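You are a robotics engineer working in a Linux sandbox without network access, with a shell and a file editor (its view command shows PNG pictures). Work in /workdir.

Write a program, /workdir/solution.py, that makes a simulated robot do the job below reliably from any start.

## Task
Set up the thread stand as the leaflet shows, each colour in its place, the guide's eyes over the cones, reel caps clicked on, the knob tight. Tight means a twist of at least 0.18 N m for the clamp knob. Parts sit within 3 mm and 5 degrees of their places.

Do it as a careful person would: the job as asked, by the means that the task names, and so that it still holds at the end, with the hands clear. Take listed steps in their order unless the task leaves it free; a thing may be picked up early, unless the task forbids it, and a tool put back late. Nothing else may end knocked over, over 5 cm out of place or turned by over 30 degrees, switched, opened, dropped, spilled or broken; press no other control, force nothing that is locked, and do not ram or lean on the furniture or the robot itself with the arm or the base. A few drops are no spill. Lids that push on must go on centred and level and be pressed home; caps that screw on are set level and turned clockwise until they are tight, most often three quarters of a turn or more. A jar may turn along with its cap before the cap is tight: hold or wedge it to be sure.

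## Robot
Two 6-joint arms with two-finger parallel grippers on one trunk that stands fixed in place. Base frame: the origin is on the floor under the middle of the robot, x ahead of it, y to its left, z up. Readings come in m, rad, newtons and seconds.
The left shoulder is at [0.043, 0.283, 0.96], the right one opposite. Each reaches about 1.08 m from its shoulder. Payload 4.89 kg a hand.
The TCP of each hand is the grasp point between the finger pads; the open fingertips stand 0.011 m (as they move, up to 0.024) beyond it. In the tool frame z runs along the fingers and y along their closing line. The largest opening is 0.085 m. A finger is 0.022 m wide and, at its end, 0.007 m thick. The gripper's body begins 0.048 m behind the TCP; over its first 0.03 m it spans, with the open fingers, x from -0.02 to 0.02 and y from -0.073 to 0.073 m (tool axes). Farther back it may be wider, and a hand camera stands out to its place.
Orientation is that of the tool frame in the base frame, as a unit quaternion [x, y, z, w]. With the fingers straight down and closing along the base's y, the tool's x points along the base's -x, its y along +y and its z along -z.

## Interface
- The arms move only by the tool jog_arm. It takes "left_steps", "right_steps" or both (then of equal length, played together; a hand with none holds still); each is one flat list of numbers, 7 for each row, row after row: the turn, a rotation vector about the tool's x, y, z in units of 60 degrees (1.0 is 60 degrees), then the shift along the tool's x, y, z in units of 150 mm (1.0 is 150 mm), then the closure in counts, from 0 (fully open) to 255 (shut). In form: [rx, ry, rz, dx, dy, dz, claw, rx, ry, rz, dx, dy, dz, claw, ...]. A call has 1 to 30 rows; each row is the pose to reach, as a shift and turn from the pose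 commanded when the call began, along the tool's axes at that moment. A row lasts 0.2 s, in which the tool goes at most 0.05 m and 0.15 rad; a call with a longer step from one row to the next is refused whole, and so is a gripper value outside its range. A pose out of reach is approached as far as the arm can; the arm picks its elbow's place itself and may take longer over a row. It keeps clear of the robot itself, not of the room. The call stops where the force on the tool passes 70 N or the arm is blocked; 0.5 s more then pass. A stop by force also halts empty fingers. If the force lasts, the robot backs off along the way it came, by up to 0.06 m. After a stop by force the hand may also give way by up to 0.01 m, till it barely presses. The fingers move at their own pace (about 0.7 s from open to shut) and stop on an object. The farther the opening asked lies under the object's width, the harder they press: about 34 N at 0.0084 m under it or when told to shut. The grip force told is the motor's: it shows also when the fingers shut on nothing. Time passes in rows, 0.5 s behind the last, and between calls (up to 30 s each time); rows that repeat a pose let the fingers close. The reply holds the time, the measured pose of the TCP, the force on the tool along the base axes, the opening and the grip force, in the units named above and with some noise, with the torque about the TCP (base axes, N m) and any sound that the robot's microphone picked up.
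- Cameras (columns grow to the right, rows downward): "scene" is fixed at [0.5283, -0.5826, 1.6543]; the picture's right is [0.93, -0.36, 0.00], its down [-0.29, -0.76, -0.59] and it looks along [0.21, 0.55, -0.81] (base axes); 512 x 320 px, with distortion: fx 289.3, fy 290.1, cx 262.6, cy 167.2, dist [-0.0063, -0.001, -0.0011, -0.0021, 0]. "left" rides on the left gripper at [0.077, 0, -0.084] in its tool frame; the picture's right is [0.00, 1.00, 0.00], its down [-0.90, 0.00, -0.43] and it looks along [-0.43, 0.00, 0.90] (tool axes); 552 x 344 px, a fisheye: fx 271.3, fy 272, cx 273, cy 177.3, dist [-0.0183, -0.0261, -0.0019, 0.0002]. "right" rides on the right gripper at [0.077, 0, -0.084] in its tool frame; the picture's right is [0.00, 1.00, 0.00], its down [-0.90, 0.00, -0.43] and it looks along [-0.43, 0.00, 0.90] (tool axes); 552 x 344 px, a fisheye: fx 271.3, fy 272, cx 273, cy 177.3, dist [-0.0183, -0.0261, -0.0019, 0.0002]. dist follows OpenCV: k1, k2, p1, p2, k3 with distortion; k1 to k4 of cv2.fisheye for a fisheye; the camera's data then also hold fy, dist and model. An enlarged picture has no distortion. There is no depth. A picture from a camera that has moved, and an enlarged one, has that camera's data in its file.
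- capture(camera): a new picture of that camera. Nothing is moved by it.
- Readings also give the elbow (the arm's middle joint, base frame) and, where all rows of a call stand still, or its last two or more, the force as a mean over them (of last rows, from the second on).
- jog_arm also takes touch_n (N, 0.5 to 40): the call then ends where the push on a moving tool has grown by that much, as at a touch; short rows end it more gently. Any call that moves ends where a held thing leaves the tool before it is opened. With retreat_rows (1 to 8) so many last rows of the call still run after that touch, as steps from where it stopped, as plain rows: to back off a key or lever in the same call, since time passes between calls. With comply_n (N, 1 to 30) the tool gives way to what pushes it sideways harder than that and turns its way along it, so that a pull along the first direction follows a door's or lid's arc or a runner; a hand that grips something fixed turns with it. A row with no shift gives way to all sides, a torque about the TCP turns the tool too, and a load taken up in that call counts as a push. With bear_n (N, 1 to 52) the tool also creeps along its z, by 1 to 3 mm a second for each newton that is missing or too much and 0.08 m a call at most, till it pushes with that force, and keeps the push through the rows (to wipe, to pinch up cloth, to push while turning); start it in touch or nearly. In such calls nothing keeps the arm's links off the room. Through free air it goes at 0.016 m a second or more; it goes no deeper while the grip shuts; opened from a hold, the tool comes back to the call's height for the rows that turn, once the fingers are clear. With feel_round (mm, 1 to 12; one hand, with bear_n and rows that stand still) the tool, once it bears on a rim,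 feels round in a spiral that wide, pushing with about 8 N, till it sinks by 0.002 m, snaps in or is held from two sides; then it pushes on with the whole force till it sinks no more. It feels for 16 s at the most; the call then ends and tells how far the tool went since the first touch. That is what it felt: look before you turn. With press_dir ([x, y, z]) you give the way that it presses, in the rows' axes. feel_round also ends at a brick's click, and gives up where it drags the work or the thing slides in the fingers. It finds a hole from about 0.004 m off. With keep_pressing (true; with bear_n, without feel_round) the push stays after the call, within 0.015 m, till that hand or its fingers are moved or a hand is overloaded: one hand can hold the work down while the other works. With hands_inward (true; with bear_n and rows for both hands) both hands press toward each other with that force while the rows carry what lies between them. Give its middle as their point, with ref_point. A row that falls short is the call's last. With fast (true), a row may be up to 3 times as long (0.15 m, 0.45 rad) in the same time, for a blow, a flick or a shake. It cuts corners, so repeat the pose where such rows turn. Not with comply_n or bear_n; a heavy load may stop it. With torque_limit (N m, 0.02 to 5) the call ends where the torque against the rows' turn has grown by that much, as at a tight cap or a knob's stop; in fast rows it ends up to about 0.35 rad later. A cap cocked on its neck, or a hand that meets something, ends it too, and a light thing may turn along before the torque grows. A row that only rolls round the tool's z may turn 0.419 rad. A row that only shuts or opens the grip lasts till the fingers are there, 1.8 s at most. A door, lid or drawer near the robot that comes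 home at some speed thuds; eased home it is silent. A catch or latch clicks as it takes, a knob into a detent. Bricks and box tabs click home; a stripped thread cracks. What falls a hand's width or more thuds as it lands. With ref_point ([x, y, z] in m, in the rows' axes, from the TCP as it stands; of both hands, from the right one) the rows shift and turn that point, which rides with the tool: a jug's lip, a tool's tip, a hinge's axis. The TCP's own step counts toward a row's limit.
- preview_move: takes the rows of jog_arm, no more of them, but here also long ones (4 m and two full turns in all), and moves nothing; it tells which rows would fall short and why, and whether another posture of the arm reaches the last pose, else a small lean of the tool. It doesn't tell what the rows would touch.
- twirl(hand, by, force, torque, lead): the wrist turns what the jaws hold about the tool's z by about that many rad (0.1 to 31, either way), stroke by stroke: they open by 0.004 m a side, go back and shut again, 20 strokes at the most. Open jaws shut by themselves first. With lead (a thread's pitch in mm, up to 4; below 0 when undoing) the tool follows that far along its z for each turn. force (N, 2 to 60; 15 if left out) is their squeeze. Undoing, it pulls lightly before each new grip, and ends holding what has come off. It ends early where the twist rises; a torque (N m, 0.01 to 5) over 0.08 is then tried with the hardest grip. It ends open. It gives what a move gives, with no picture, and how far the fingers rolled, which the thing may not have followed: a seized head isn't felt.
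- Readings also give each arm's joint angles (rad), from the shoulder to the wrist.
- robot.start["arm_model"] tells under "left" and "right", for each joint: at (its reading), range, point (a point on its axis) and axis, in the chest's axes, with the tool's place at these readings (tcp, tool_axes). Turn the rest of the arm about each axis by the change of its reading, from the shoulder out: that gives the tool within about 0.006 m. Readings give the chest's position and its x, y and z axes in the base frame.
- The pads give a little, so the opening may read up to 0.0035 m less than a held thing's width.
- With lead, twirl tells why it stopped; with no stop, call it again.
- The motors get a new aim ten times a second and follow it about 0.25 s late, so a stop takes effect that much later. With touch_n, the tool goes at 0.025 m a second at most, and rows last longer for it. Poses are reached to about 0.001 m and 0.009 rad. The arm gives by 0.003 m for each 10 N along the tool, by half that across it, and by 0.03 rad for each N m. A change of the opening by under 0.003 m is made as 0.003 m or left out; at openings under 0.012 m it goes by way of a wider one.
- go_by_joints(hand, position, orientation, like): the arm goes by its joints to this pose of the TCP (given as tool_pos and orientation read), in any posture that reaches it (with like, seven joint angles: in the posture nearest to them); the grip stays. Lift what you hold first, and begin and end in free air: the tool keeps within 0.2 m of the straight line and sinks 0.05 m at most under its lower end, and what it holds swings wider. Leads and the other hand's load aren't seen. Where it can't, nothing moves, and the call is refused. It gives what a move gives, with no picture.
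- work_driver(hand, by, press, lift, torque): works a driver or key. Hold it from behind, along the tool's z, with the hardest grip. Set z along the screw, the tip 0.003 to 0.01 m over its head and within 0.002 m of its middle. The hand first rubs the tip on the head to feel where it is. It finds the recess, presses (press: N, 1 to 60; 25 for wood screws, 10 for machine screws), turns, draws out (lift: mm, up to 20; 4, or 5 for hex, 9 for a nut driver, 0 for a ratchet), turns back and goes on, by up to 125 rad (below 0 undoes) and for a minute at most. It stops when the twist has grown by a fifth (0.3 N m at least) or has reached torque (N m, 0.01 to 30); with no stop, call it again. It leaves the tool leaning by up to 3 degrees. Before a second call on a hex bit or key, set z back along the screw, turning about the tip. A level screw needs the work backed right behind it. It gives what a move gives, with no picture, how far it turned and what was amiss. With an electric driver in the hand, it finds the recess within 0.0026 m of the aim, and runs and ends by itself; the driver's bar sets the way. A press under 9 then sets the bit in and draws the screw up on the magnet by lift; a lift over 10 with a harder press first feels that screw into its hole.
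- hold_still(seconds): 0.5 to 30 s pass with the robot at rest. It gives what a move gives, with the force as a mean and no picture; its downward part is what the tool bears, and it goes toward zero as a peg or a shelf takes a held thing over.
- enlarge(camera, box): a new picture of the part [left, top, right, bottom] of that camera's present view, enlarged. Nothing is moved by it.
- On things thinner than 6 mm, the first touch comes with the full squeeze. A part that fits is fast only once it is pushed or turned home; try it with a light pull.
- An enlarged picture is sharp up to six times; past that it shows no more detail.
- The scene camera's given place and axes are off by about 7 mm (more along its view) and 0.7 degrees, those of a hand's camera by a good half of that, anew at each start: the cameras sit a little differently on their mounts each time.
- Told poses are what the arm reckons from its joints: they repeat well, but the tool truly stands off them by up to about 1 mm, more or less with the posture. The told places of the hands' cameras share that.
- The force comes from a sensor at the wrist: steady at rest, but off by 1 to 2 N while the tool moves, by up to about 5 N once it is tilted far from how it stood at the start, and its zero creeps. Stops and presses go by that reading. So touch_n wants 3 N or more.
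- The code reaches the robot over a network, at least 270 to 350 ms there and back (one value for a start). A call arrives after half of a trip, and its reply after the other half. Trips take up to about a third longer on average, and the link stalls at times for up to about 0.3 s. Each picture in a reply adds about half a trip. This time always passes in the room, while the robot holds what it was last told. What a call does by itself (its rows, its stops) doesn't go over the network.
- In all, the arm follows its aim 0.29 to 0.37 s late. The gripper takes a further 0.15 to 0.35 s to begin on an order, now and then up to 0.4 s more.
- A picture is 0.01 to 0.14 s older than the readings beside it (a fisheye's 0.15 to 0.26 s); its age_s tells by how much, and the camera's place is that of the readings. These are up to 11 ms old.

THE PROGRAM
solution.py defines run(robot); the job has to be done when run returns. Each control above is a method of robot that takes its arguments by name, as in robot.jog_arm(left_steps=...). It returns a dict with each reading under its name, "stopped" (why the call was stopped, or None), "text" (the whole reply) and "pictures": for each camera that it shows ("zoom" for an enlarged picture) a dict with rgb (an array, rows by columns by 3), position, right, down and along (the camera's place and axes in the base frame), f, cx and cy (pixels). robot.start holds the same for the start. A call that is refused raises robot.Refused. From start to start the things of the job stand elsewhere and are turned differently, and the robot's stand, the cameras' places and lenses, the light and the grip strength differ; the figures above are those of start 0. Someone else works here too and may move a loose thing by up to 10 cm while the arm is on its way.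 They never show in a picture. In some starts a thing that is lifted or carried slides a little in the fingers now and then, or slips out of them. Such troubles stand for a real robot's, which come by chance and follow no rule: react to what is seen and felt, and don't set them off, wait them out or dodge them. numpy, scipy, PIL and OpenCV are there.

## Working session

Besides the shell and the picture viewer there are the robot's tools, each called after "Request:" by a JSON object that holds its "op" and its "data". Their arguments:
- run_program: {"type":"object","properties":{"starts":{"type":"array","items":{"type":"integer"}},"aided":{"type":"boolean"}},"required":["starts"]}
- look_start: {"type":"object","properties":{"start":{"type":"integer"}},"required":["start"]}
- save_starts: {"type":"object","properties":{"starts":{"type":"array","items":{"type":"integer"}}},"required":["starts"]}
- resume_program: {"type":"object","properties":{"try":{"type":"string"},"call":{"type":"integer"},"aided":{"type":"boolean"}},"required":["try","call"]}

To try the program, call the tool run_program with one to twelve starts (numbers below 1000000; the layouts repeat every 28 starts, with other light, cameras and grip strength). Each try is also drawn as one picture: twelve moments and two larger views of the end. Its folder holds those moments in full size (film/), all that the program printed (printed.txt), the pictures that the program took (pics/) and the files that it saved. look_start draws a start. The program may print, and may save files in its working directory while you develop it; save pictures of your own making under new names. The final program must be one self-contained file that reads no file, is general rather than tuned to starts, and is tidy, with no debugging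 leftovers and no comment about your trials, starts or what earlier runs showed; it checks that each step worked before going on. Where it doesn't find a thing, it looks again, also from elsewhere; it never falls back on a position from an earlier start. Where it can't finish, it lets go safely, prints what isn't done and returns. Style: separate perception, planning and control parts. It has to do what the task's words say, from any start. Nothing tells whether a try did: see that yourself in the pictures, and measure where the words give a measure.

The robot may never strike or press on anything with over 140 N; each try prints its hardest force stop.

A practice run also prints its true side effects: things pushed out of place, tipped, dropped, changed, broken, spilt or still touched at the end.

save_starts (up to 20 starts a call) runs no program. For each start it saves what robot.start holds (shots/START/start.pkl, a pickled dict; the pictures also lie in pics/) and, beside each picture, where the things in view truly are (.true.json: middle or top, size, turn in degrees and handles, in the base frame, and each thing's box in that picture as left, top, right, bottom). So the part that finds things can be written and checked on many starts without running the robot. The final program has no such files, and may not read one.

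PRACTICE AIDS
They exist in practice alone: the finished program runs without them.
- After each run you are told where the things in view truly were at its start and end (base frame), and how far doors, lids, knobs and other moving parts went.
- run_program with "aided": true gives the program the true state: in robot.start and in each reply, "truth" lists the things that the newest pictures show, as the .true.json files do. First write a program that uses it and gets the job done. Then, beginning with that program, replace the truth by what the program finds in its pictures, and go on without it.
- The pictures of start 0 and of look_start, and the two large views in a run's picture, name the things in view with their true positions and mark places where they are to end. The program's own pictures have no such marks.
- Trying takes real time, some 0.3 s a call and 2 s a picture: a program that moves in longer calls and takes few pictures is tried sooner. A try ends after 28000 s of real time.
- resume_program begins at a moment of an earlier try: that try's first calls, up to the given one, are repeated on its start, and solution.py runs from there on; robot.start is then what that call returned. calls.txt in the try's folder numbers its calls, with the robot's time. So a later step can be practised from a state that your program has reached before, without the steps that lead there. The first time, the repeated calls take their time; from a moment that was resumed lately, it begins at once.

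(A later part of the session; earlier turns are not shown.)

```bash
cd /workdir && cat dev/a_geometry.py
```

```text
"""Sets up the thread stand as its leaflet shows.

The file has five parts: geometry (shapes of the kit and of the hand), perception (pictures to
poses), planning (grasps and paths), control (arm moves and contacts) and the job itself.
Lengths are in metres, angles in radians.
"""
import itertools
from dataclasses import dataclass, replace

import cv2
import numpy as np
from scipy.spatial.transform import Rotation

DEG = np.pi / 180
UP = np.array([0.0, 0.0, 1.0])
HANDS = ("left", "right")
SIDE = {"left": 1, "right": -1}


class Setback(Exception):
    """A step did not work out; it may be tried again."""


class Failure(Exception):
    """The job cannot be finished."""


# ======================================================================================
# Geometry
# ======================================================================================

def turn(vector):
    return Rotation.from_rotvec(vector).as_matrix()


def turn_vector(matrix):
    return Rotation.from_matrix(matrix).as_rotvec()


def yaw_turn(angle):
    c, s = np.cos(angle), np.sin(angle)
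    return np.array([[c, -s, 0.0], [s, c, 0.0], [0.0, 0.0, 1.0]])


def wrap(angle, period=2 * np.pi):
    return (angle + period / 2) % period - period / 2


def unit(vectors):
    return vectors / np.maximum(np.linalg.norm(vectors, axis=-1, keepdims=True), 1e-12)


class Pose:
    """A place and an orientation; the columns of R are the frame's axes."""

    def __init__(self, p=(0, 0, 0), R=None):
        self.p = np.array(p, float)
        self.R = np.eye(3) if R is None else np.array(R, float)

    def __mul__(self, other):
        return Pose(self.p + self.R @ other.p, self.R @ other.R)

    def inverse(self):
        return Pose(-self.R.T @ self.p, self.R.T)

    def apply(self, points):
        return np.asarray(points) @ self.R.T + self.p

    def local(self, points):
        return (np.asarray(points) - self.p) @ self.R

    def shifted(self, shift):
        return Pose(self.p + shift, self.R)

    def raised(self, height):
        return Pose(self.p + height * UP, self.R)

    def nudged(self, change, frame):
        """Shifted by change[:3] along the frame's axes and turned by change[3:] about them."""
        return frame * Pose(change[:3], turn(change[3:])) * frame.inverse() * self

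    @property
    def yaw(self):
        return np.arctan2(self.R[1, 0], self.R[0, 0])

    @property
    def tilt(self):
        return np.arccos(np.clip(self.R[2, 2], -1, 1))


def tool_axes(azimuth, lean):
    """Fingers down, closing across `azimuth` and leaning toward it; the camera is on the other side."""
    return yaw_turn(azimuth) @ turn([0, -lean, 0]) @ np.diag([-1.0, 1.0, -1.0])


def azimuth_of(tool):
    return np.arctan2(-tool.R[0, 1], tool.R[1, 1])


def line(start, end, spacing=0.003):
    """Sample points along a straight edge, with its direction at each."""
    start, end = np.array(start, float), np.array(end, float)
    count = int(np.clip(np.linalg.norm(end - start) / spacing, 3, 24))
    share = (np.arange(count) + 1.0) / (count + 1)
    return start + share[:, None] * (end - start), np.tile(unit(end - start), (count, 1))


def circle(centre, radius):
    """Sample points round a level circle, with its direction at each."""
    count = int(np.clip(radius / 0.0004, 12, 40))
    angle = (np.arange(count) + 0.5) * 2 * np.pi / count
    c, s = np.cos(angle), np.sin(angle)
    return centre + radius * np.c_[c, s, 0 * c], np.c_[-s, c, 0 * c]


def box_distance(excess):
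    """Signed distance from the excesses over a box's half sizes (last axis)."""
    return np.linalg.norm(np.maximum(excess, 0), axis=-1) + np.minimum(excess.max(axis=-1), 0)


class Round:
    """A frustum along z. `seen` names the edges that show: (f)oot, (w)alls, (t)op, the rims' (o)utline.

    `bores` are the radii and heights of the mouths of its holes.
    """

    def __init__(self, radii, heights, seen="", at=(0, 0), bores=()):
        self.radii = np.broadcast_to(np.array(radii, float), 2)
        self.heights = np.array(heights, float)
        self.seen, self.at, self.bores = seen, np.array(at, float), bores

    def distance(self, points):
        z = points[..., 2]
        radial = np.hypot(points[..., 0] - self.at[0], points[..., 1] - self.at[1])
        radial = radial - np.interp(z, self.heights, self.radii)
        axial = np.maximum(self.heights[0] - z, z - self.heights[1])
        outside = np.hypot(np.maximum(radial, 0), np.maximum(axial, 0))
        return outside + np.minimum(np.maximum(radial, axial), 0)

    def edges(self, eye, toppled=False):
        foot, top = (np.append(self.at, z) for z in self.heights)
        slope = np.diff(self.radii)[0] / np.diff(self.heights)[0]
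        seen = "ow" if toppled else self.seen
        for key, centre, radius, up in zip("ft", (foot, top), self.radii, (-1, 1)):
            points, directions = circle(centre, radius)
            if key in seen:
                yield points, directions
            elif "o" in seen:
                wall_shows = ((eye - points) * (unit(points - centre) - slope * UP)).sum(axis=1) > 0
                outline = wall_shows != (up * (eye[2] - centre[2]) > 0)
                yield points[outline], directions[outline]
        for radius, height in self.bores:
            yield circle(np.append(self.at, height), radius)
        sight = eye - foot
        cosine = (self.radii[0] + slope * sight[2]) / max(np.hypot(*sight[:2]), 1e-9)
        if "w" in seen and abs(cosine) < 0.98:
            for side in (1, -1):
                angle = np.arctan2(sight[1], sight[0]) + side * np.arccos(cosine)
                outward = np.array([np.cos(angle), np.sin(angle), 0])
                yield line(foot + self.radii[0] * outward, top + self.radii[1] * outward)

    def skin(self):
        count = int(np.diff(self.heights)[0] / 0.012) + 2
        rings = [circle(np.append(self.at, z), r)[0][::2] for z, r in
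                 zip(np.linspace(*self.heights, count), np.linspace(*self.radii, count))]
        return np.vstack(rings)


class Dome(Round):
    """A spheroid with its middle and its top at these heights; its outline shows."""

    def __init__(self, radius, heights):
        super().__init__((radius, 0.45 * radius), heights)
        self.centre = np.array([0, 0, heights[0]])
        self.axes = np.array([radius, radius, heights[1] - heights[0]])

    def distance(self, points):
        return (np.linalg.norm((points - self.centre) / self.axes, axis=-1) - 1) * self.axes[2]

    def edges(self, eye, toppled=False):
        sight = (eye - self.centre) / self.axes
        level = unit(np.cross(UP, sight) + [1e-9, 0, 0])
        upward = np.cross(unit(sight), level)
        angle = np.arange(40)[:, None] * 9 * DEG
        rim = np.sqrt(1 - 1 / (sight @ sight)) * (np.cos(angle) * level + np.sin(angle) * upward)
        points = self.axes * (sight / (sight @ sight) + rim)
        shown = points[:, 2] > -0.003
        yield self.centre + points[shown], unit(self.axes * (np.cos(angle) * upward - np.sin(angle) * level))[shown]


class Brick:
    """A box, given by its spans. `seen` names the edges that show: (f)oot, (w)alls, (t)op."""

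    def __init__(self, x, y, z, seen="", hole=None):
        spans = np.sort(np.array([x, y, z], float), axis=1)
        self.centre, self.half = spans.mean(axis=1), np.diff(spans, axis=1)[:, 0] / 2
        self.seen, self.hole = seen, hole

    def distance(self, points):
        return box_distance(np.abs(points - self.centre) - self.half)

    def corners(self, margin=0.0):
        return self.centre + (self.half + margin) * np.array(list(itertools.product((-1, 1), repeat=3)))

    def edges(self, eye, toppled=False):
        ring = np.array([[1, 1], [-1, 1], [-1, -1], [1, -1]])

        def loop(half, level):
            return self.centre + np.c_[ring * half, np.full(4, level * self.half[2])]

        foot, top = loop(self.half[:2], -1), loop(self.half[:2], 1)
        loops = [rim for rim, key in ((foot, "f"), (top, "t")) if key in self.seen]
        if self.hole:
            loops.append(loop(np.array(self.hole) / 2, 1))
        for rim in loops:
            for i in range(4):
                yield line(rim[i - 1], rim[i], 0.002)
        if "w" in self.seen:
            for i in range(4):
                yield line(foot[i], top[i])

    def skin(self):
        counts = np.minimum(np.ceil(2 * self.half / 0.007).astype(int) + 1, 22)
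        grid = np.array(list(itertools.product(*(np.linspace(-1, 1, n) for n in counts))))
        on_side = np.abs(grid[:, :2]).max(axis=1) > 0.999
        return self.centre + self.half * grid[on_side | (grid[:, 2] > 0.999)]


class Slab(Brick):
    """A plate with round corners and eased edges; only its outline shows."""

    def __init__(self, half_x, half_y, height, corner, ease):
        super().__init__((-half_x, half_x), (-half_y, half_y), (0, height))
        self.corner, self.ease = corner, ease
        inner = self.half[:2] - corner
        rim, outward = [], []
        for axis, sign in itertools.product((0, 1), (1, -1)):
            normal = sign * np.eye(2)[axis]
            for along in np.linspace(-1, 1, int(np.clip(inner[1 - axis] / 0.004, 3, 28))):
                rim.append(normal * self.half[:2] + along * (inner * np.eye(2)[1 - axis]))
                outward.append(normal)
        if corner > 0.008:
            for angle in np.arange(11.25, 360, 22.5) * DEG:
                normal = np.array([np.cos(angle), np.sin(angle)])
                rim.append(np.sign(normal) * inner + corner * normal)
                outward.append(normal)
        self.rim, self.outward = np.array(rim), np.array(outward)

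    def distance(self, points):
        excess = np.abs(points - self.centre) - self.half
        flat = box_distance(excess[..., :2] + self.corner) - self.corner
        return box_distance(np.stack([flat, excess[..., 2]], axis=-1) + self.ease) - self.ease

    def edges(self, eye, toppled=False):
        top = 2 * self.half[2]
        facing = ((eye[:2] - self.rim) * self.outward).sum(axis=1)
        normal = unit(np.c_[np.full(len(facing), eye[2] - top), -facing])
        level = np.where(facing < 0, top - self.ease, self.ease) + self.ease * normal[:, 1]
        flat = self.rim + self.outward * (self.ease * (normal[:, 0] - 1))[:, None]
        yield np.c_[flat, level], np.c_[-self.outward[:, 1], self.outward[:, 0], 0 * level]


def both(half):
    return (-half, half)


# The kit. Each part's frame lies in the middle of its foot, z up. The base's y points to its socket.
CONE_COLOURS, REEL_COLOURS = ("red", "yellow", "blue"), ("green", "purple")
PLATE_TOP = 0.014
CONE_PINS = [(x, 0.008) for x in (-0.09, 0.0, 0.09)]
REEL_PINS = [(x, -0.052) for x in (-0.1, -0.045)]
CONE_PIN_TOP, REEL_PIN_TOP = 0.084, 0.079
SOCKET, SOCKET_TOP = (0.0, 0.058), 0.0416
RING, RING_TOP = (0.085, -0.05), 0.021
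MAST_SHOULDER, TENON_TOP, MAST_LENGTH = 0.180, 0.1922, 0.205
HOLDER_FLANGE, REEL_TOP, GUIDE_TOP = 0.004, 0.055, 0.014
MAST_IN_BLOCK, BLOCK_TOP = 0.006, 0.032
LEAFLET_SIZE, LEAFLET_LEAN = (0.42, 0.3), 30 * DEG

CONE = [Round(0.0275, (0, 0.004)), Round(0.024, (0.004, 0.0107)), Round((0.0287, 0.0213), (0.0107, 0.092), "fw"),
        Round((0.0213, 0.018), (0.092, 0.095)), Round(0.0121, (0.095, 0.1107), "fwt")]
REEL = [Round(0.01494, (0, 0.0045), "o", bores=[(0.0029, 0.0014)]), Round(0.0139, (0.0055, 0.0505), "fw"),
        Round(0.01496, (0.0505, 0.0547), "o", bores=[(0.0029, 0.0536)])]
SHAPES = {
    "base": [Slab(0.14, 0.078, PLATE_TOP + 0.001, 0.0207, 0.0038),
             Brick(both(0.014), SOCKET[1] + np.array(both(0.011)), (PLATE_TOP, SOCKET_TOP),
                   hole=(0.0162, 0.0102)),
             Round(0.0245, (PLATE_TOP, RING_TOP - 0.0005), at=RING, bores=[(0.0205, 0.02)])]
            + [Round(0.0027, (PLATE_TOP, CONE_PIN_TOP - 0.002), "t", at) for at in CONE_PINS]
            + [Round(0.0021, (PLATE_TOP, REEL_PIN_TOP - 0.001), "t", at) for at in REEL_PINS],
    "block": [Slab(0.04, 0.035, BLOCK_TOP, 0.004, 0.002)],
    "mast": [Brick(both(0.008), both(0.005), (0, MAST_SHOULDER - 0.001), "fwt"),
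             Brick(both(0.0057), both(0.0035), (MAST_SHOULDER, TENON_TOP), "wt"),
             Round(0.003, (TENON_TOP, MAST_LENGTH - 0.001), "w"), Round(0.002, (MAST_LENGTH, 0.2055), "t")],
    "holder": [Round(0.0279, (0, 0.0038), "o", bores=[(0.0032, 0.001)]), Round((0.0179, 0.0115), (0.0038, 0.036)),
               Round(0.011, (0.036, 0.0485), "w"), Round(0.0101, (0.0485, 0.0497), "t", bores=[(0.0033, 0.0485)])],
    **{f"{colour} cone": CONE for colour in CONE_COLOURS},
    **{f"{colour} reel": REEL for colour in REEL_COLOURS},
    "cap": [Round(0.0138, (0.0002, 0.0028), "o", bores=[(0.0022, 0.0002)]), Round((0.0125, 0.0073), (0.0028, 0.0042)),
            Round(0.0073, (0.0042, 0.0149), "t")],
    "cushion": [Round(0.0203, (-0.0005, 0.02), "f"), Round(0.0186, (0.02, 0.0209), "t"), Dome(0.019, (0.0236, 0.037))],
    "guide": [Slab(0.1049, 0.00905, GUIDE_TOP + 0.0004, 0.003, 0.003),
              Brick(both(0.007), both(0.005), (0.013, GUIDE_TOP - 0.0002), hole=(0.0112, 0.0072))]
             + [Brick(x + np.array(both(0.001)), (-0.044, -0.009), (0.006, 0.008)) for x, _ in CONE_PINS]
             + [Round(0.006, (0.0061, 0.0071), "t", (x, -0.05)) for x, _ in CONE_PINS],
    "knob": [Round(0.0084, (0, 0.0135), "fw", bores=[(0.003, 0)]), Round(0.014, (0.0135, 0.0236), "fwt")],
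    "leaflet": [Brick(both(LEAFLET_SIZE[0] / 2), (0, LEAFLET_SIZE[1]), (-0.003, 0), "t")],
}
# The tilts (degrees) at which a part that has fallen over comes to rest.
RESTING_TILTS = {"mast": (90,), "holder": (111,), "cushion": (90, 180), "cap": (117, 180), "knob": (67, 90, 180),
                 **{f"{colour} cone": (96,) for colour in CONE_COLOURS},
                 **{f"{colour} reel": (90,) for colour in REEL_COLOURS}}
SKINS = {kind: np.vstack([solid.skin() for solid in solids]) for kind, solids in SHAPES.items()}
BOUNDS = {kind: Brick(*zip(skin.min(axis=0) - 0.001, skin.max(axis=0) + 0.001))
          for kind, skin in SKINS.items()}


@dataclass(eq=False)
class Thing:
    kind: str
    pose: Pose

    def distance(self, points, within=0.05):
        """Signed distance of points to the thing; exact only up to `within`."""
        local = self.pose.local(points)
        distance = BOUNDS[self.kind].distance(local)
        near = distance < within
        if near.any():
            distance[near] = np.min([s.distance(local[near]) for s in SHAPES[self.kind]], axis=0)
        return distance

    def edges(self, eye):
        """Points and directions, in the thing's frame, of the edges that may show from `eye`."""
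        eye = self.pose.local(eye)
        points, directions = zip(*(e for solid in SHAPES[self.kind] for e in solid.edges(eye, self.toppled)))
        return np.vstack(points), np.vstack(directions)

    def skin(self):
        return self.pose.apply(SKINS[self.kind])

    @property
    def toppled(self):
        return self.kind != "leaflet" and self.pose.tilt > 20 * DEG

    @property
    def middle(self):
        return self.pose.apply(BOUNDS[self.kind].centre)


def resting(kind, axes, point, over, floor):
    """The pose of a part that is turned so and lies on the floor, with that point of it over a place."""
    return Pose([*(over[:2] - (axes @ point)[:2]), floor - (SKINS[kind] @ axes[2]).min()], axes)


# The hand, in the tool frame.
WIDEST = 0.085
PAD_HALF_WIDTH = 0.011
CAMERA_PLACE = np.array([0.077, 0.0, -0.084])


def fingertip(opening):
    """How far the fingertips stand beyond the TCP."""
    return np.interp(opening, [0, 0.028, 0.043, 0.057, 0.07, 0.085],
                     [0.0245, 0.0243, 0.0228, 0.0203, 0.0168, 0.011])


def finger_bricks(opening):
    tip, gap = fingertip(opening), opening / 2
    knuckle = np.interp(opening, [0, 0.03, WIDEST], [0.063, 0.068, 0.076])
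    bricks = []
    for side in (1, -1):
        for half_x, y, z in ((PAD_HALF_WIDTH, (gap, gap + 0.007), (tip - 0.007, tip)),
                             (PAD_HALF_WIDTH, (gap, gap + 0.014), (tip - 0.039, tip - 0.007)),
                             (0.016, (gap + 0.001, gap + 0.032), (tip - 0.058, tip - 0.039)),
                             (0.019, (0.02, (gap + 0.032 + knuckle) / 2 + 0.003), (-0.06, tip - 0.058)),
                             (0.019, (0.03, knuckle), (-0.095, -0.048))):
            bricks.append(Brick(both(half_x), side * np.array(y), z))
    return bricks


# Edges of an open fingertip that stand out against the background; the other finger mirrors them.
FINGER_EDGES = [((-0.0107, 0.0427, -0.022), (-0.0107, 0.0427, 0.003)),
                ((-0.005, 0.0427, 0.0117), (0.006, 0.0427, 0.0117)),
                ((0.0104, 0.0435, 0.0095), (0.0104, 0.0485, 0.0095))]
PALM = Brick(both(0.02), both(0.044), (-0.105, -0.048))
HAND_BODY = [PALM,
             Brick((-0.056, -0.02), both(0.019), (-0.124, -0.084)),
             Brick((0.063, 0.102), both(0.016), (-0.118, -0.078)),
             Brick((0.03, 0.07), both(0.007), (-0.128, -0.1))]
```

```bash
cd /workdir && cat dev/d_control.py; cat dev/build.sh; cat dev/x_debug.py
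```

```text
# ======================================================================================
# Control
# ======================================================================================

WIDE, MEDIUM = (103, 0, 443, 340), (143, 0, 403, 260)  # parts of a hand camera's picture


class Arm:
    """One arm with its gripper and camera. Rows count from the commanded pose, so that is kept track of."""

    def __init__(self, robot, hand):
        self.robot, self.hand = robot, hand
        self.reply = robot.start
        self.aim = self.tool
        self.claw = 0
        self.mount = np.zeros(6)
        self.held = None

    def reading(self, name):
        return np.array(self.reply[f"{self.hand}_{name}"], float)

    @property
    def tool(self):
        return Pose(self.reading("tool_pos"), Rotation.from_quat(self.reading("orientation")).as_matrix())

    @property
    def opening(self):
        return float(self.reading("opening"))

    @property
    def load(self):
        """The held thing where it is now."""
        return Thing(self.held.kind, self.tool * self.held.pose)

    @property
    def body(self):
        return Body(self.hand, max(self.opening, WIDEST * (1 - self.claw / 255)), self.held)

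    def set_opening(self, opening):
        """Takes effect with the next rows."""
        self.claw = float(np.clip(255 * (1 - opening / WIDEST), 0, 255))

    def rows(self, poses):
        steps = []
        for pose in poses:
            step = self.aim.inverse() * pose
            steps += [*turn_vector(step.R) / (60 * DEG), *step.p / 0.15, self.claw]
        return {f"{self.hand}_steps": [float(value) for value in steps]}

    def take_reply(self, reply, asked, free):
        """Notes a reply. In free air the aim is drawn toward the measured pose, so that it cannot drift."""
        self.reply = reply
        error = asked.inverse() * self.tool
        astray = np.linalg.norm(error.p) > 0.002 or np.linalg.norm(turn_vector(error.R)) > 0.015
        share = 1.0 if reply["stopped"] or (free and astray) else 0.15 * free
        self.aim = asked * Pose(share * error.p, turn(share * turn_vector(error.R)))

    def follow(self, poses, free=True, **options):
        """Goes through the poses, a row each; tells why the arm stopped, if it did."""
        rows, last = [], self.aim
        for pose in poses:
            rows += glide(last, pose, 0.049)
            last = pose
        while rows:
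            turned = [np.linalg.norm(turn_vector(self.aim.R.T @ row.R)) > 2.9 for row in rows[:28]]
            count = turned.index(True) if any(turned) else len(turned)
            part, rows = rows[:count], rows[count:]
            self.take_reply(self.robot.jog_arm(**self.rows(part), **options), part[-1], free)
            note("  jog", self.hand, len(part), {k: v for k, v in options.items() if k != "press_dir"}, (self.reply["stopped"] or "")[:110], "t", self.reply.get("t"), "p", self.tool.p, "off", 1000 * (self.tool.p - part[-1].p), "F", self.reading("contact_force"), "M", self.reading("moment"), "open %.4f" % self.opening, [l for l in self.reply["text"].splitlines() if l.startswith("heard")])  # DEV
            if self.reply["stopped"]:
                return self.reply["stopped"]
        return None

    def move(self, poses):
        """Goes along a way through free air and comes to rest."""
        stopped = self.follow(poses + poses[-1:])
        if stopped:
            raise Setback(f"the {self.hand} arm was stopped: {stopped}")

    def grip(self, opening):
        """Opens or shuts the fingers where the hand stands."""
        self.set_opening(opening)
        self.follow([self.aim], free=False)

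    def feel_along(self, poses, force):
        """Goes along a straight way till something is touched; tells whether it was."""
        start, way = self.aim, poses[-1].p - self.aim.p
        if not self.follow(poses, free=False, touch_n=force):
            return False
        if "measured" not in self.reply["stopped"]:
            self.aim = Pose(start.p + way * (way @ (self.tool.p - start.p)) / (way @ way), self.aim.R)
        return True

    def approach(self, goal):
        """Goes straight to the goal, where nothing should be in the way."""
        if self.feel_along(glide(self.aim, goal, 0.005), 4.5):
            raise Setback(f"the {self.hand} hand touched something on its way")

    def bear_down(self, force, spiral):
        """Pushes down with that force and feels round for the way in."""
        down = [float(value) for value in self.aim.R.T @ -UP]
        self.follow([self.aim] * 4, free=False, bear_n=force, feel_round=spiral, press_dir=down)
        self.aim = self.tool

    def swing(self, axis, angle, pace, **options):
        """Turns the hand about an upright axis; tells why it stopped, if it did."""
        count = int(np.ceil(abs(angle) / pace))
        rows = [self.aim.nudged([0, 0, 0, 0, 0, angle * (i + 1) / count], Pose(axis)) for i in range(count)]
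        return self.follow(rows, free=False, **options)

    def twist(self, axis):
        """The torque on the tool about an upright axis."""
        return self.reading("moment")[2] + np.cross(self.tool.p - axis, self.reading("contact_force"))[2]

    def wrench(self, axis, angle, torque):
        """Shuts the fingers and turns by `angle` at most, in steps; tells whether `torque` was met at rest."""
        self.follow([self.aim] * 3, free=False)
        unloaded, way, left = self.twist(axis), np.sign(angle), abs(angle)
        self.grip(0)
        while True:
            met = way * (unloaded - self.twist(axis))
            note("wrench left %.1f met %.3f az %.1f" % (left / DEG, met, azimuth_of(self.tool) / DEG))  # DEV
            if met >= torque or left <= 0:
                return met >= torque
            step = min(np.clip(7 * (torque - met), 0.8, 2.0) * DEG, left)
            self.follow([self.aim.nudged([0, 0, 0, 0, 0, way * step], Pose(axis))] * 3, free=False)
            left -= step

    def rise(self, height, pace=0.015):
        self.move([within_reach(self.hand, pose) for pose in glide(self.aim, self.aim.raised(height), pace)])

    def heard(self, sound):
        return any(sound in line for line in self.reply["text"].splitlines() if line.startswith("heard"))

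    def look(self, box=WIDE, past_load=False):
        picture = self.robot.enlarge(camera=self.hand, box=list(box))["pictures"]["zoom"]
        view = View(picture, self.tool, self.opening, self.mount, self.held if past_load else None)
        keep_view(self, view)  # DEV
        return view
#!/bin/bash
# build.sh [final]: joins the parts into solution.py
cd /workdir/dev
if [ "$1" = final ]; then cat [a-e]_*.py | grep -v '# DEV$' > ../solution.py; else cat [a-e]_*.py x_debug.py $1 > ../solution.py; fi
python -m py_compile ../solution.py && wc -l ../solution.py


import pickle, time
np.set_printoptions(precision=4, suppress=True, linewidth=250)
LOG = open("log.txt", "w")
VIEWS = []
def note(*a):
    print(*a, file=LOG, flush=True)
def say(*a):
    note('SAY', *a)
def keep_view(arm, view):
    VIEWS.append(dict(hand=arm.hand, tool=(view.tool.p, view.tool.R), opening=view.opening, mount=arm.mount.copy(), told=view.told.p,
                      held=arm.held and (arm.held.kind, arm.held.pose.p, arm.held.pose.R),
                      things=[(t.kind, t.pose.p, t.pose.R) for t in JOB[0].things]))
    note("  view", len(VIEWS) - 1, "t", arm.reply.get("t"))
    pickle.dump(VIEWS, open("views.pkl", "wb"))
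JOB = []
def mm(v): return np.round(1000 * np.asarray(v), 1)
def show(fit, ref):
    d = ref.inverse() * fit.pose
    return "sup %.2f n %d shift %s turn %s" % (fit.support, fit.count, mm(fit.pose.p - ref.p), np.round(turn_vector(fit.pose.R @ ref.R.T) / DEG, 1))
```

```bash
cd /workdir && sed -n 1,330p dev/e_job.py
```

```text
# ======================================================================================
# The job
# ======================================================================================

OVER_PARTS, OVER_MAST = 0.135, 0.25  # heights over the table that clear the loose parts, and the mast
ATTEMPTS, MOST_MOVES = 9, 6
SEATED = 0.003  # a part that stops no higher than this over its seat is home
TIGHT, GENTLE = 0.34, 0.07  # N m: what the knob is tightened with, and what cannot loosen it
MOST_TURNS = 11
# Sets of views of the table: the camera's place (y toward the hand's own side), azimuth and lean in degrees.
LOOKOUTS = [[((0.56, 0.14, 1.25), 0, 14), ((0.56, 0.42, 1.25), 0, 14)],
            [((0.72, 0.52, 1.22), -65, 4), ((0.66, 0.08, 1.22), 35, 0)],
            [((0.68, 0.32, 1.20), -20, 20), ((0.50, 0.25, 1.20), 10, -5)]]


class Job:
    """What is known of the table, and the steps that change it."""

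    def __init__(self, robot):
        self.arms = {hand: Arm(robot, hand) for hand in HANDS}
        self.busy = None
        self.things = []
        self.filled = {}  # the part that is mounted at each place
        self.top = None
        self.plan = None
        self.objections = 0  # how often the present step may still be broken off because something has been moved
        self.trouble_spot = None
        JOB.append(self); self.info = ""  # DEV

    def one(self, kind):
        return next((thing for thing in self.things if thing.kind == kind), None)

    @property
    def mounted(self):
        return list(self.filled.values())

    @property
    def loose(self):
        return [thing for thing in self.things if thing.kind != "base" and thing not in self.mounted]

    @property
    def holding(self):
        return next((arm for arm in self.arms.values() if arm.held), None)

    # ---- Getting about

    def travel(self, arm, goal, headroom=OVER_MAST):
        arm.move(plan_route(arm.body, arm.aim, goal, self.things, headroom))

    def park(self, arm):
        self.travel(arm, Pose([0.42, SIDE[arm.hand] * 0.5, 1.12], tool_axes(0, 0)))

    def engage(self, hand):
        """Gives that arm, after the other one has got out of its way."""
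        if self.busy not in (None, hand):
            self.park(self.arms[self.busy])
        self.busy = hand
        return self.arms[hand]

    # ---- Looking

    def overview(self, lookouts):
        views = []
        for hand in sorted(HANDS[::-1], key=lambda hand: hand != self.busy):
            arm = self.engage(hand)
            for place, azimuth, lean in lookouts:
                axes = tool_axes(SIDE[hand] * azimuth * DEG, lean * DEG)
                goal = Pose(np.array(place) * [1, SIDE[hand], 1] - axes @ CAMERA_PLACE, axes)
                if arm.held:
                    goal = goal.raised(max(TABLE_HEIGHT + OVER_MAST + arm.body.depth(goal) - goal.p[2], 0))
                else:
                    arm.set_opening(WIDEST)
                self.travel(arm, within_reach(hand, goal))
                views.append(arm.look(past_load=True))
        return views

    def close_views(self, base):
        views = []
        for hand in sorted(HANDS, key=lambda hand: hand != self.busy):
            arm = self.engage(hand)
            for distance in (0.34, 0.38, 0.42, 0.46):
                goal = within_reach(hand, viewpoint(base.pose.p, distance, -SIDE[hand] * 85 * DEG, 10 * DEG))
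                if arm.body.room(goal, skin_of(self.things)) > 0.04:
                    break
            self.travel(arm, goal)
            views.append(arm.look(MEDIUM))
        return views

    def survey(self):
        """Calibrates the cameras on the base, finds the kit and reads the leaflet; gives the places in order."""
        mounts = [arm.mount for arm in self.arms.values()]
        for lookouts in [LOOKOUTS[0]] + LOOKOUTS:
            for mount in mounts:
                mount[:] = 0
            views = self.overview(lookouts)
            self.top = table_top(views)
            base = find_base(views, self.top)
            if not base or calibrate(base, views, mounts) < 0.7:
                continue
            self.things = [base]
            self.take_stock(views)
            support = calibrate(base, views + self.close_views(base), mounts, self.things[1:])
            say("calibrated %.2f" % support, base.pose.p, "%.1f" % (base.pose.yaw / DEG), mm(mounts[0]), mm(mounts[1]))  # DEV
            if support > 0.78:
                break
        else:
            raise Setback("the base could not be made out")
        for lookouts in LOOKOUTS[1:] + [None]:
            self.take_stock(views)
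            leaflet = self.one("leaflet")
            cones = leaflet and read_colours(leaflet, views, CONE_COLOURS, CONE_DRAWINGS)
            reels = leaflet and read_colours(leaflet, views, REEL_COLOURS, REEL_DRAWINGS)
            if cones and reels and not self.missing():
                return assembly_places(cones, reels)
            say("survey again:", self.missing(), cones, reels)  # DEV
            if lookouts:
                views = views[-4:] * bool(self.missing()) + self.overview(lookouts)
        raise Setback(f"not made out: {', '.join(self.missing()) or 'the colours on the leaflet'}")

    def missing(self):
        """The kinds of which fewer are accounted for than the kit has."""
        known = [thing.kind for thing in self.things] + [arm.held.kind for arm in self.arms.values() if arm.held]
        return [kind for kind, count in EXPECTED.items() for _ in range(count - known.count(kind))]

    def look_closely(self, target, subject=None):
        arm = self.engage("left" if target[1] > 0 else "right")
        arm.set_opening(WIDEST)
        views = []
        for tool in vantage_points(arm.hand, target, self.things, subject):
            self.travel(arm, tool, OVER_PARTS)
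            views.append(arm.look())
        return views

    def examine(self, kind, patches):
        """Looks closely at patches that may be a part of that kind, however it lies; tells whether one of them is."""
        best = Fit(None)
        for patch in patches:
            fit = locate_fallen(kind, patch, self.look_closely(patch.p), self.things)
            say("   examined", kind, "sup %.2f" % fit.support, fit.count, fit.pose.p, "tilt %.0f" % (fit.pose.tilt / DEG))  # DEV
            if fit.support > 0.6 and fit.count > 40 and not overlaps(Thing(kind, fit.pose), self.things):
                best = max(best, fit, key=Fit.weight)
            if best.support > 0.72 and best.count > 80:
                break
        if best.count:
            self.things.append(Thing(kind, best.pose))
        return best.count > 0

    def take_stock(self, views, closely=False):
        """Keeps the loose things that are still where they were, and looks for the others.

        Parts that may have fallen over are told from afar by their colour alone and then looked at `closely`.
        """
        for thing in self.loose:
            fit = locate_loose(thing, views, self.things)
            if fit.support > least_support(thing.kind):
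                thing.pose = fit.pose
            elif fit.count > 20:
                self.things.remove(thing)
        for kind in dict.fromkeys(self.missing()):
            if kind == "mast" and self.one("block"):
                fit = locate_mast(self.one("block").pose.raised(MAST_IN_BLOCK), views, self.things)
                self.things += [Thing(kind, fit.pose)] * int(fit.support > least_support(kind))
            elif kind != "mast" and not (closely and kind in FALLEN):
                self.things += find(kind, self.missing().count(kind), views, self.things, self.top)
        for kind in [kind for kind in self.missing() if closely and kind in FALLEN]:
            self.examine(kind, traces(kind, views, self.things, self.top, self.trouble_spot))
        for t in self.things: note("   ", t.kind, t.pose.p, "%.0f" % (t.pose.yaw / DEG))  # DEV

    def look_round(self, wanted):
        """Looks over the table anew, from other places too as long as something is not found."""
        for lookouts in LOOKOUTS:
            views = self.overview(lookouts)
            base = self.one("base")
            fit = locate_loose(base, views, self.things)
            if fit.support < 0.7:
                found = find_base(views, self.top, base, self.mounted)
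                if found:
                    self.move_base(found.pose)
                    fit = locate_loose(base, views, self.things)
            self.move_base(fit.pose)
            self.take_stock(views, closely=not self.holding)
            say("   looked round: base %.2f" % fit.support, "missing", self.missing())  # DEV
            if fit.support > 0.45 and not set(self.missing()) - {"block", "leaflet"}:
                return
        if wanted in self.missing() and not any(thing.kind == wanted for thing in self.loose):
            raise Failure(f"the {wanted} is not to be found")

    def move_base(self, pose):
        base = self.one("base")
        for thing in self.mounted:
            thing.pose = pose * base.pose.inverse() * thing.pose
        base.pose = pose

    def track(self, kind, view, hiding=()):
        """Brings the pose of a host up to date."""
        host = self.one(kind)
        yaws = np.arange(-7, 8) * DEG if kind == "guide" else (0.0,)
        fit = fit_pose(host, [view], self.things + list(hiding), HOST_SPREADS[kind], 0.005, yaws)
        note("track", kind, show(fit, host.pose))  # DEV
        if fit.count < 20:
            return
        if fit.support < 0.5:
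            raise Setback(f"the {kind} is not where it was")
        if kind == "base":
            self.move_base(fit.pose)
        else:
            host.pose = fit.pose

    def watch(self, view, place, hiding=()):
        """Objects if something has turned up, or gone from its place, near where the hand is going."""
        things = self.things + list(hiding)
        near = [thing for thing in self.loose if thing.kind != "leaflet" and abs(thing.pose.p[2] - TABLE_HEIGHT) < 0.009
                and np.linalg.norm((thing.pose.p - place)[:2]) < 0.25]
        if self.objections and (strangers(view, things, place, self.top) > 0.0004
                                or any(vanished(thing, view, things) for thing in near)):
            self.objections -= 1
            raise Setback("something has been moved")

    # ---- Taking a part

    def refit(self, part, view):
        """Brings the pose of the part up to date, and minds its neighbours."""
        fit = locate_loose(part, [view], self.things)
        note("refit", part.kind, show(fit, part.pose))  # DEV
        if fit.count >= (60 if part.toppled else 20):
            if fit.support < least_support(part.kind) - 0.1 * part.toppled:
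                self.things.remove(part)
                raise Setback(f"the {part.kind} is not where it was")
            turned = abs(wrap(fit.pose.yaw - part.pose.yaw)) > 1
            part.pose = fit.pose
            if turned:
                raise Setback(f"the {part.kind} stands the other way round")
        self.watch(view, part.middle)

    def take(self, plan):
        arm, part = self.engage(plan.hand), plan.part
        arm.set_opening(plan.grip.to_take)
        grasp = part.pose * plan.take
        lowest = grasp.p[2] - arm.body.depth(grasp)
        over, high = part.skin()[:, 2].max() + 0.02 - lowest, TABLE_HEIGHT + OVER_PARTS - lowest
        self.travel(arm, within_reach(arm.hand, grasp.raised(max(over, high))), OVER_PARTS)
        self.refit(part, arm.look())
        if high > over + 0.02:
            arm.move(glide(arm.aim, within_reach(arm.hand, (part.pose * plan.take).raised(over)), 0.02))
            self.refit(part, arm.look(MEDIUM))
        grasp = part.pose * plan.take
        arm.move(glide(arm.aim, within_reach(arm.hand, grasp.raised(over - 0.012))))
        arm.approach(grasp)
        arm.grip(0)
        if not -0.004 < arm.opening - plan.grip.width < 0.003:
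            arm.grip(plan.grip.to_take)
            raise Setback(f"the fingers did not close on the {part.kind}")
        in_hand = arm.tool.inverse() * part.pose
        arm.held = Thing(part.kind, in_hand.shifted([0, -in_hand.apply(plan.grip.point)[1], 0]))
        self.things.remove(part)
        self.plan = plan
        seat = plan.place.pose(self.things)
        on_host = np.linalg.norm((part.pose.p - seat.p)[:2]) < 0.01
        arm.rise(max(LIFT * (0.5 + 0.5 * (part.kind == "mast")),
                     on_host * (seat.p[2] + plan.place.rise + 0.01 - part.pose.p[2])), 0.01)

    # ---- Putting it in its place

    def still_holds(self, arm):
        if arm.held and arm.opening < self.plan.grip.width - 0.005:
            arm.held = None
        return arm.held is not None

    def sight(self, arm, place, height_known=False):
        """Looks at the part in the fingers and at its host; gives the tool's pose that seats the part."""
        if not self.still_holds(arm):
            raise Setback(f"the {place.kind} has slipped from the fingers")
        view = arm.look()
        fit = locate_held(arm.held, view, self.things, height_known)
        note("held", place.kind, show(fit, arm.load.pose), "in tool", mm(view.tool.local(fit.pose.p) - arm.held.pose.p))  # DEV
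        if fit.support > 0.45:
            arm.held.pose = view.tool.inverse() * fit.pose
        if place.host:
            self.track(place.host, view, [arm.load])
        seat, yaw = place.pose(self.things).p, arm.load.pose.yaw
        self.watch(view, seat, [arm.load])
        if place.host and place.kind in PERIODS:
            yaw += wrap(self.one("base").pose.yaw - yaw, PERIODS[place.kind])
        return Pose(seat, yaw_turn(yaw)) * arm.held.pose.inverse()

    def lower(self, arm, goal, top, bottom, marks, force=5.0):
        """Lowers the part from `top` toward `bottom` over its seat till it touches; gives the height reached."""
        arm.feel_along([goal.raised(height) for height in descent(top, bottom, marks)], force)
        return arm.tool.p[2] - goal.p[2]

    def enter(self, arm, place, goal, bottom):
        """Sets the part onto its host, trying beside the aim where it meets the rim; gives the height reached."""
        for tries, shift in enumerate([np.zeros(3)] + search_pattern(azimuth_of(goal))):
            aim, top = goal.shifted(shift), max(place.rise + 0.004, arm.aim.p[2] - goal.p[2])
            arm.move([aim.raised(top)])
            height = self.lower(arm, aim, top, bottom, (place.rise, bottom + 0.006))
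            note("enter", tries, mm(shift), "height", mm(height))  # DEV
            if not place.host or height < place.rise - BITES.get(place.kind, 0.006):
                self.tries = tries  # DEV
                return goal, height
            if tries:
                arm.rise(0.004)
            else:
                goal = self.sight_again(arm, place, place.rise - height)
        raise Setback(f"the {place.kind} does not go on")

    def sight_again(self, arm, place, higher):
        """The part has met its host's top, which tells that it is so much higher in the fingers than was thought."""
        arm.held.pose = arm.tool.inverse() * slide_along_sight(arm.load.pose, arm.tool, higher)
        arm.rise(HOVER)
        arm.move([arm.aim.shifted(self.sidestep(place))])
        return self.sight(arm, place, height_known=True)

    def sidestep(self, place):
        """The guide would hide the mast, so it is looked at from beside it."""
        return -0.035 * self.one("base").pose.R[:, 1] * (place.host == "mast")

    def press_home(self, arm, place, goal, height):
        """Brings a part that is on its host the rest of the way down."""
        if place.kind == "cap":
            for force in (15, 24, 32):
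                arm.bear_down(force, 4)
                if arm.heard("snap"):
                    return
            raise Setback("the cap does not click on")
        for _ in range(3):
            if height < SEATED + self.plan.drop:
                return
```

```bash
cd /workdir && sed -n 331,600p dev/e_job.py; cat tmp/t66.py; cat tmp/lay.py
```

```text
            arm.aim = arm.tool
            eased = Pose([*arm.aim.p[:2], goal.p[2]], arm.aim.R)
            height = self.lower(arm, eased, height, self.plan.drop or -0.006, (0,), 8.0)
            note("press", mm(height))  # DEV
        if height > place.rise - 0.015 and place.kind == "mast":
            raise Setback("the mast does not go down")

    def let_go(self, arm, pose):
        """Leaves the part, which should now be at that pose, and lifts the hand clear of it."""
        part = Thing(arm.held.kind, pose)
        arm.grip(self.plan.grip.to_leave)
        arm.aim, arm.held = arm.tool, None
        self.things.append(part)
        arm.rise(max(part.skin()[:, 2].max() + 0.02 - (arm.aim.p[2] - arm.body.depth(arm.aim)), 0.02))
        return part

    def put(self, arm):
        """Sets the held part down as planned; gives it, and whether it was felt to reach its seat."""
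        plan, place = self.plan, self.plan.place
        hover = (place.pose(self.things) * plan.put).raised(place.hover)
        self.travel(arm, hover.shifted(self.sidestep(place)), OVER_PARTS)
        goal, plan.offered = self.sight(arm, place), True
        goal, height = self.enter(arm, place, goal, plan.drop or -0.007)
        first = height  # DEV
        if place.host and place.kind != "knob":
            self.press_home(arm, place, goal, height)
        self.info = "%s %s%d tries %d h %.1f>%.1f" % (place.kind, arm.hand[0], round(np.arcsin(-plan.take.R[2, 0]) / DEG), self.tries, 1000 * first, 1000 * (arm.tool.p[2] - goal.p[2]))  # DEV
        felt_home = arm.tool.p[2] - goal.p[2] < SEATED
        return self.let_go(arm, goal * arm.held.pose), felt_home

    def turn_over(self, arm):
        """Sets a part that had toppled down in its new way, and looks how it has settled."""
        goal = self.plan.place.seat * self.plan.put
        self.travel(arm, goal.raised(HOVER), OVER_PARTS)
        self.lower(arm, goal, HOVER, -0.002, (0,), 4.0)
        part = self.let_go(arm, arm.load.pose)
        self.things.remove(part)
        heading = np.arctan2(part.pose.R[1, 2], part.pose.R[0, 2])
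        if not self.examine(part.kind, [Pose(part.pose.apply(FALLEN[part.kind][1] * UP), yaw_turn(heading))]):
            raise Setback(f"the {part.kind} has not stayed where it was set down")

    def confirm(self, part, place, views, felt_home):
        """Counts the part as mounted if the views show it in its place; gives where they show it, if anywhere."""
        for view in views:
            self.track("base", view)
        seat = Pose(place.pose(self.things).p, part.pose.R)
        fit = locate_seated(Thing(part.kind, seat), place.rise, views, [t for t in self.things if t is not part])
        off = seat.inverse() * fit.pose
        say(self.info, "| sup %.2f" % fit.support, fit.count, mm(off.p), "tilt %.1f yaw %.1f" % (off.tilt / DEG, off.yaw / DEG))  # DEV
        self.info = "again"  # DEV
        if fit.count < 25 or fit.support < (0.6 if felt_home else 0.68):
            return None
        highest = 0.01 if part.kind in ("knob", "mast") else SEATED + 0.002 * felt_home
        if np.linalg.norm(off.p[:2]) < 0.004 and off.p[2] < highest and off.tilt < 5 * DEG:
            part.pose = fit.pose if part.kind == "guide" else place.pose(self.things)
            self.filled[place] = part
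        return fit.pose

    def examine_place(self, part, place, felt_home=False):
        """Takes a close look at a part that is thought to be at its place: it sits, is stuck or is not there."""
        shown = self.confirm(part, place, self.look_closely(part.middle, part), felt_home)
        if not shown:
            self.things.remove(part)
        elif place not in self.filled:
            part.pose = shown

    def check(self, arm, part, place, felt_home):
        """Looks whether the part sits in its place, from elsewhere too if that leaves doubt."""
        self.confirm(part, place, [arm.look()], felt_home)
        if place not in self.filled:
            self.examine_place(part, place, felt_home)
        if place not in self.filled:
            raise Setback(f"the {part.kind} does not sit in its place")

    def fit_part(self, place):
        """One try at a step of the leaflet; the part may have to be stood up or brought nearer first."""
        for moves in itertools.count():
            if place in self.filled:
                return
            if moves == MOST_MOVES:
                raise Setback(f"the {place.kind} could not be brought to its place")
            if not self.holding:
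                plan = plan_step(place, self.loose, self.things, self.top)
                if not plan:
                    raise Setback(f"there is no way to bring the {place.kind} to its place")
                note("==", place.kind, plan.hand, "cost %.1f" % plan.cost, plan.grip, plan.drop, plan.place.host)  # DEV
                self.take(plan)
            elif not self.plan.turning:
                self.plan = replan_put(self.plan, self.holding.held, place, self.things, self.top)
            arm = self.engage(self.plan.hand)
            if self.plan.turning:
                self.turn_over(arm)
                continue
            part, felt_home = self.put(arm)
            if self.plan.place is place:
                self.check(arm, part, place, felt_home)
            else: say("staged", self.info)  # DEV

    # ---- The knob

    def inspect_knob(self, arm, place):
        """Looks at the top of the mast; gives the knob's height over the guide and the guide's turn on the base."""
        view, knob = arm.look(), self.one("knob")
        self.track("base", view)
        self.track("guide", view)
        seat = Pose(self.one("guide").pose.apply(GUIDE_TOP * UP))
        fit = locate_seated(Thing("knob", seat), 0.01, [view], [t for t in self.things if t is not knob])
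        note("knob", show(fit, seat))  # DEV
        if fit.support < least_support("knob"):
            del self.filled[place]
            raise Setback("the knob is not on the mast")
        knob.pose = Pose([*(seat.p + fit.pose.p)[:2] / 2, seat.p[2]])
        say("knob height %.1f, guide askew %.1f" % (1000 * (fit.pose.p[2] - seat.p[2]), wrap(self.one("guide").pose.yaw - self.one("base").pose.yaw) / DEG))  # DEV
        return fit.pose.p[2] - seat.p[2], wrap(self.one("guide").pose.yaw - self.one("base").pose.yaw)

    def go_to_knob(self, place):
        """Brings the open hand over the knob; gives the arm and the strokes that it can make there."""
        self.fit_part(place)
        strokes = plan_strokes(self.one("knob"), self.things)
        if not strokes:
            raise Setback("there is no way to turn the knob")
        arm = self.engage(strokes.hand)
        arm.set_opening(KNOB_GRIP.to_take)
        self.travel(arm, (Pose(self.one("knob").pose.p) * strokes.tool).raised(LIFT), OVER_PARTS)
        return arm, strokes

    def straddle_knob(self, arm, strokes):
        """Lowers the open fingers round the knob; gives its axis and the tool's pose."""
        axis = self.one("knob").pose.p
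        start = Pose(axis) * strokes.tool
        arm.move([start.raised(0.026)])
        arm.approach(start)
        return axis, start

    def tighten(self, place):
        """Screws the knob down stroke by stroke; once it binds, it is wrenched tight."""
        arm, strokes = self.go_to_knob(place)
        binding = self.inspect_knob(arm, place)[0] < 0.0015
        axis, start = self.straddle_knob(arm, strokes)
        turned, limit = 0.0, 0.55 * TIGHT
        while not (binding and arm.wrench(axis, -20 * DEG, TIGHT)):
            if binding:
                limit = min(limit + 0.1 * TIGHT, TIGHT)
            else:
                arm.grip(0)
            if abs(arm.opening - KNOB_GRIP.width) > 0.004 or turned > MOST_TURNS * 2 * np.pi:
                arm.grip(KNOB_GRIP.to_take)
                raise Setback("the knob does not get tight")
            binding = not binding and bool(arm.swing(axis, -strokes.sweep, 0.13, torque_limit=limit))
            swept = wrap(azimuth_of(start) - azimuth_of(arm.tool))
            turned += swept
            note("stroke %.0f" % (swept / DEG), binding)  # DEV
            arm.grip(KNOB_GRIP.width + 0.012)
            arm.swing(axis, swept, 0.135)
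            arm.follow([start])
        say("tight after %.2f turns" % (turned / 2 / np.pi))  # DEV
        arm.grip(KNOB_GRIP.to_take)
        arm.rise(LIFT)
        if self.inspect_knob(arm, place)[0] > 0.0035:
            raise Setback("the knob is not down on the guide")

    def straighten(self, place):
        """Tightening turns the guide as far as the mast has play; the mast is turned back, with little torque."""
        arm, strokes = self.go_to_knob(place)
        askew = self.inspect_knob(arm, place)[1]
        for _ in range(3):
            if abs(askew) < 1.5 * DEG:
                return
            axis, start = self.straddle_knob(arm, strokes)
            play_used_up = arm.wrench(axis, -askew, GENTLE)
            arm.grip(KNOB_GRIP.to_take)
            arm.move([start.raised(LIFT)])
            askew = self.inspect_knob(arm, place)[1]
            if play_used_up and abs(askew) < 3 * DEG:
                return
        if abs(askew) > 4 * DEG:
            raise Setback("the guide stands askew")

    # ---- The whole

    def persist(self, action, place):
        """Does a step; after a setback it frees the hand, looks over the table and tries again."""
        self.objections = 2
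        for attempt in range(ATTEMPTS):
            try:
                if attempt:
                    self.back_off()
                    self.look_for_lost(place)
                    self.look_round(place.kind)
                return action(place)
            except Setback as setback:
                print(f"{place.kind}: {setback}")
                note("SETBACK", setback)  # DEV
        raise Failure(f"the {place.kind} could not be fitted")

    def back_off(self):
        arm = self.arms[self.busy]
        self.still_holds(arm)
        arm.aim, self.trouble_spot = arm.tool, arm.tool.p
        arm.follow([within_reach(arm.hand, pose) for pose in glide(arm.aim, arm.aim.raised(LIFT), 0.01)])

    def look_for_lost(self, place):
        """A part that is lost right over its place may have dropped into it."""
        seat = place.pose(self.things).p
        if place.kind in self.missing() and not self.holding and np.linalg.norm((self.trouble_spot - seat)[:2]) < 0.05:
            self.things.append(Thing(place.kind, Pose(seat, self.one("base").pose.R)))
            self.examine_place(self.things[-1], place)

    def withdraw(self):
        """Sets down what a hand still holds, and takes the hands away."""
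        for arm in sorted(self.arms.values(), key=lambda arm: arm.hand != self.busy):
            if self.still_holds(arm) and self.plan.turning:
                self.turn_over(self.engage(arm.hand))
            elif arm.held:
                self.objections = 0
                self.plan = replan_put(self.plan, arm.held, None, self.things, self.top)
                self.put(self.engage(arm.hand))
        if self.busy:
            self.park(self.arms[self.busy])


def run(robot):
    job = Job(robot)
    to_do = ["find the kit"]
    try:
        places = job.survey()
        steps = [(f"fit the {place.kind}", job.fit_part, place) for place in places]
        steps += [("tighten the knob", job.tighten, places[-1]), ("straighten the guide", job.straighten, places[-1])]
        to_do = [name for name, _, _ in steps]
        for _, action, place in steps:
            job.persist(action, place)
            to_do.pop(0)
    except (Setback, Failure, robot.Refused) as reason:
        print(f"Stopped: {reason}. Not done: {', '.join(to_do)}.")
    try:
        job.withdraw()
    except (Setback, robot.Refused) as reason:
        print(f"The hands could not be taken away: {reason}.")
    if not to_do:
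        print("The thread stand is set up.")
# whole-job planning on made-up layouts: seed count
exec(open('/workdir/dev/off.py').read())
rng=np.random.default_rng(int(sys.argv[1])); top=np.float32((GRID[...,0]>.57)&(GRID[...,0]<1.28)&(GRID[...,1]>-.63)&(GRID[...,1]<.67))
POOL={}
for s in range(28):
    T=layout(s); b=[t for t in T if t.kind=='base'][0]
    for t in T: POOL.setdefault(t.kind.split()[-1],[]).append((t.pose.p-[0,b.pose.p[1]*0.6,0],t.pose.R))
def gap(a,b): return min(a.distance(b.skin(),1).min(),b.distance(a.skin(),1).min()) if np.linalg.norm(a.middle-b.middle)<.42 else 1
def make():
    while 1:
        base=Thing('base',Pose([rng.uniform(.83,.91),rng.uniform(-.1,.16),.74],yaw_turn(rng.uniform(0,7) if rng.random()<.75 else rng.choice([-1,1])*np.pi/2+rng.normal(0,.1))))
        leaf=Thing('leaflet',Pose([rng.uniform(1.0,1.09),rng.uniform(-.13,.13),.742],yaw_turn(-np.pi/2+rng.normal(0,.07))@turn([np.pi/3,0,0])))
        if gap(base,leaf)>.017: break
    T=[base,leaf]
    for kind in ['guide','block']+[k for k,n in EXPECTED.items() for _ in range(n) if k in GRIPS and k not in('guide','mast')]:
        P=POOL[kind.split()[-1]]
        for tries in range(400):
            p,R=P[rng.integers(len(P))]
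            t=Thing(kind,Pose(p+[rng.normal(0,.03),rng.normal(0,.03)+.6*base.pose.p[1],0],yaw_turn(rng.normal(0,.25)+(rng.random()<.5)*np.pi*(kind=='guide'))@R))
            sk=t.skin()
            if sk[:,0].min()>.58 and t.pose.p[0]<1.08 and -.6<t.pose.p[1]<.6 and all(gap(t,o)>.016 for o in T) and leaf.pose.local(sk)[:,2].min()>0 or False: break
        else: return make()
        T.append(t)
        if kind=='block': T.append(Thing('mast',t.pose.raised(.006)))
    return T
def lean(t): return np.arccos(min(-t.R[2,2],1))/DEG
places=assembly_places(CONE_COLOURS,REEL_COLOURS)
for it in range(int(sys.argv[2])):
    T=make(); pickle.dump([(t.kind,t.pose.p,t.pose.R) for t in T],open(f'/workdir/tmp/lay_{sys.argv[1]}_{it}.pkl','wb'))
    base=T[0]; out=f'{sys.argv[1]}_{it} base {base.pose.p[0]:.2f} {base.pose.p[1]:5.2f} {base.pose.yaw/DEG:4.0f}:'; t0=time.time(); done=[]
    at={h:Pose([0.42,SIDE[h]*0.5,1.12],tool_axes(0,0)) for h in HANDS}
    try:
        for place in places:
            for move in range(MOST_MOVES):
                plan=plan_step(place,[t for t in T[1:] if t not in done],T,top)
                if not plan: raise Setback('NO PLAN '+place.kind)
                part=plan.part; grasp=part.pose*plan.take; body=Body(plan.hand,plan.grip.to_take); lowest=grasp.p[2]-body.depth(grasp)
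                over=max(part.skin()[:,2].max()+.02-lowest,TABLE_HEIGHT+OVER_PARTS-lowest)
                plan_route(body,at[plan.hand],within_reach(plan.hand,grasp.raised(over)),T,OVER_PARTS)
                others=[t for t in T if t is not part]; seat=plan.place.pose(others)
                hover=(seat*plan.put).raised(plan.place.hover).shifted(-.035*base.pose.R[:,1]*(place.host=='mast' and plan.place is place))
                plan_route(Body(plan.hand,plan.grip.width,Thing(part.kind,plan.take.inverse())),within_reach(plan.hand,grasp.raised(.02+.02*(part.kind=='mast'))),hover,others,OVER_PARTS)
                part.pose=seat; tool=seat*plan.put; body=Body(plan.hand,plan.grip.to_leave)
                at={h:Pose([0.42,SIDE[h]*0.5,1.12],tool_axes(0,0)) for h in HANDS}
                at[plan.hand]=within_reach(plan.hand,tool.raised(max(part.skin()[:,2].max()+.02-(tool.p[2]-body.depth(tool)),.02)))
                if plan.cost>7 or plan.place is not place: out+=f' {part.kind}{"" if plan.place is place else "*"} c{plan.cost:.0f} l{lean(tool):.0f};'
                if plan.place is place: done.append(part); break
            else: raise Setback('TOO MANY '+place.kind)
        st=plan_strokes(done[-1],T)
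        if not st: raise Setback('NO STROKES')
        out+=f' strokes {st.sweep/DEG:.0f} l{lean(st.tool):.0f}'
    except Setback as e: out+=f' !!! {place.kind} {e}'
    print(out,'%.0fs'%(time.time()-t0),flush=True)
exec(open('/workdir/dev/off.py').read())
top=np.float32((GRID[...,0]>.57)&(GRID[...,0]<1.28)&(GRID[...,1]>-.63)&(GRID[...,1]<.67))
places=assembly_places(CONE_COLOURS,REEL_COLOURS)
def lean(t): return np.arccos(min(-t.R[2,2],1))/DEG
def lay(name,n=0):
    T=[Thing(k,Pose(p,R)) for k,p,R in pickle.load(open(f'/workdir/tmp/lay_{name}.pkl','rb'))] if isinstance(name,str) else layout(name)
    done=[]
    for p in places[:n]:
        t=[t for t in T if t.kind==p.kind and t not in done][0]; t.pose=p.pose([x for x in T if x is not t]); done.append(t)
    return T,done
def plot(T,extra=(),S=420):
    im=np.full((S,S,3),255,np.uint8)
    def px(p): return np.c_[(.45-p[:,1])/.9*S,(1.35-p[:,0])/.9*S].astype(int)
    for t in T:
        for u in px(t.skin()): cv2.circle(im,tuple(u),1,(0,0,0) if t.kind!='base' else (160,160,0),-1)
    for e in extra:
        for u in px(e): cv2.circle(im,tuple(u),1,(0,0,255),-1)
    return im
```

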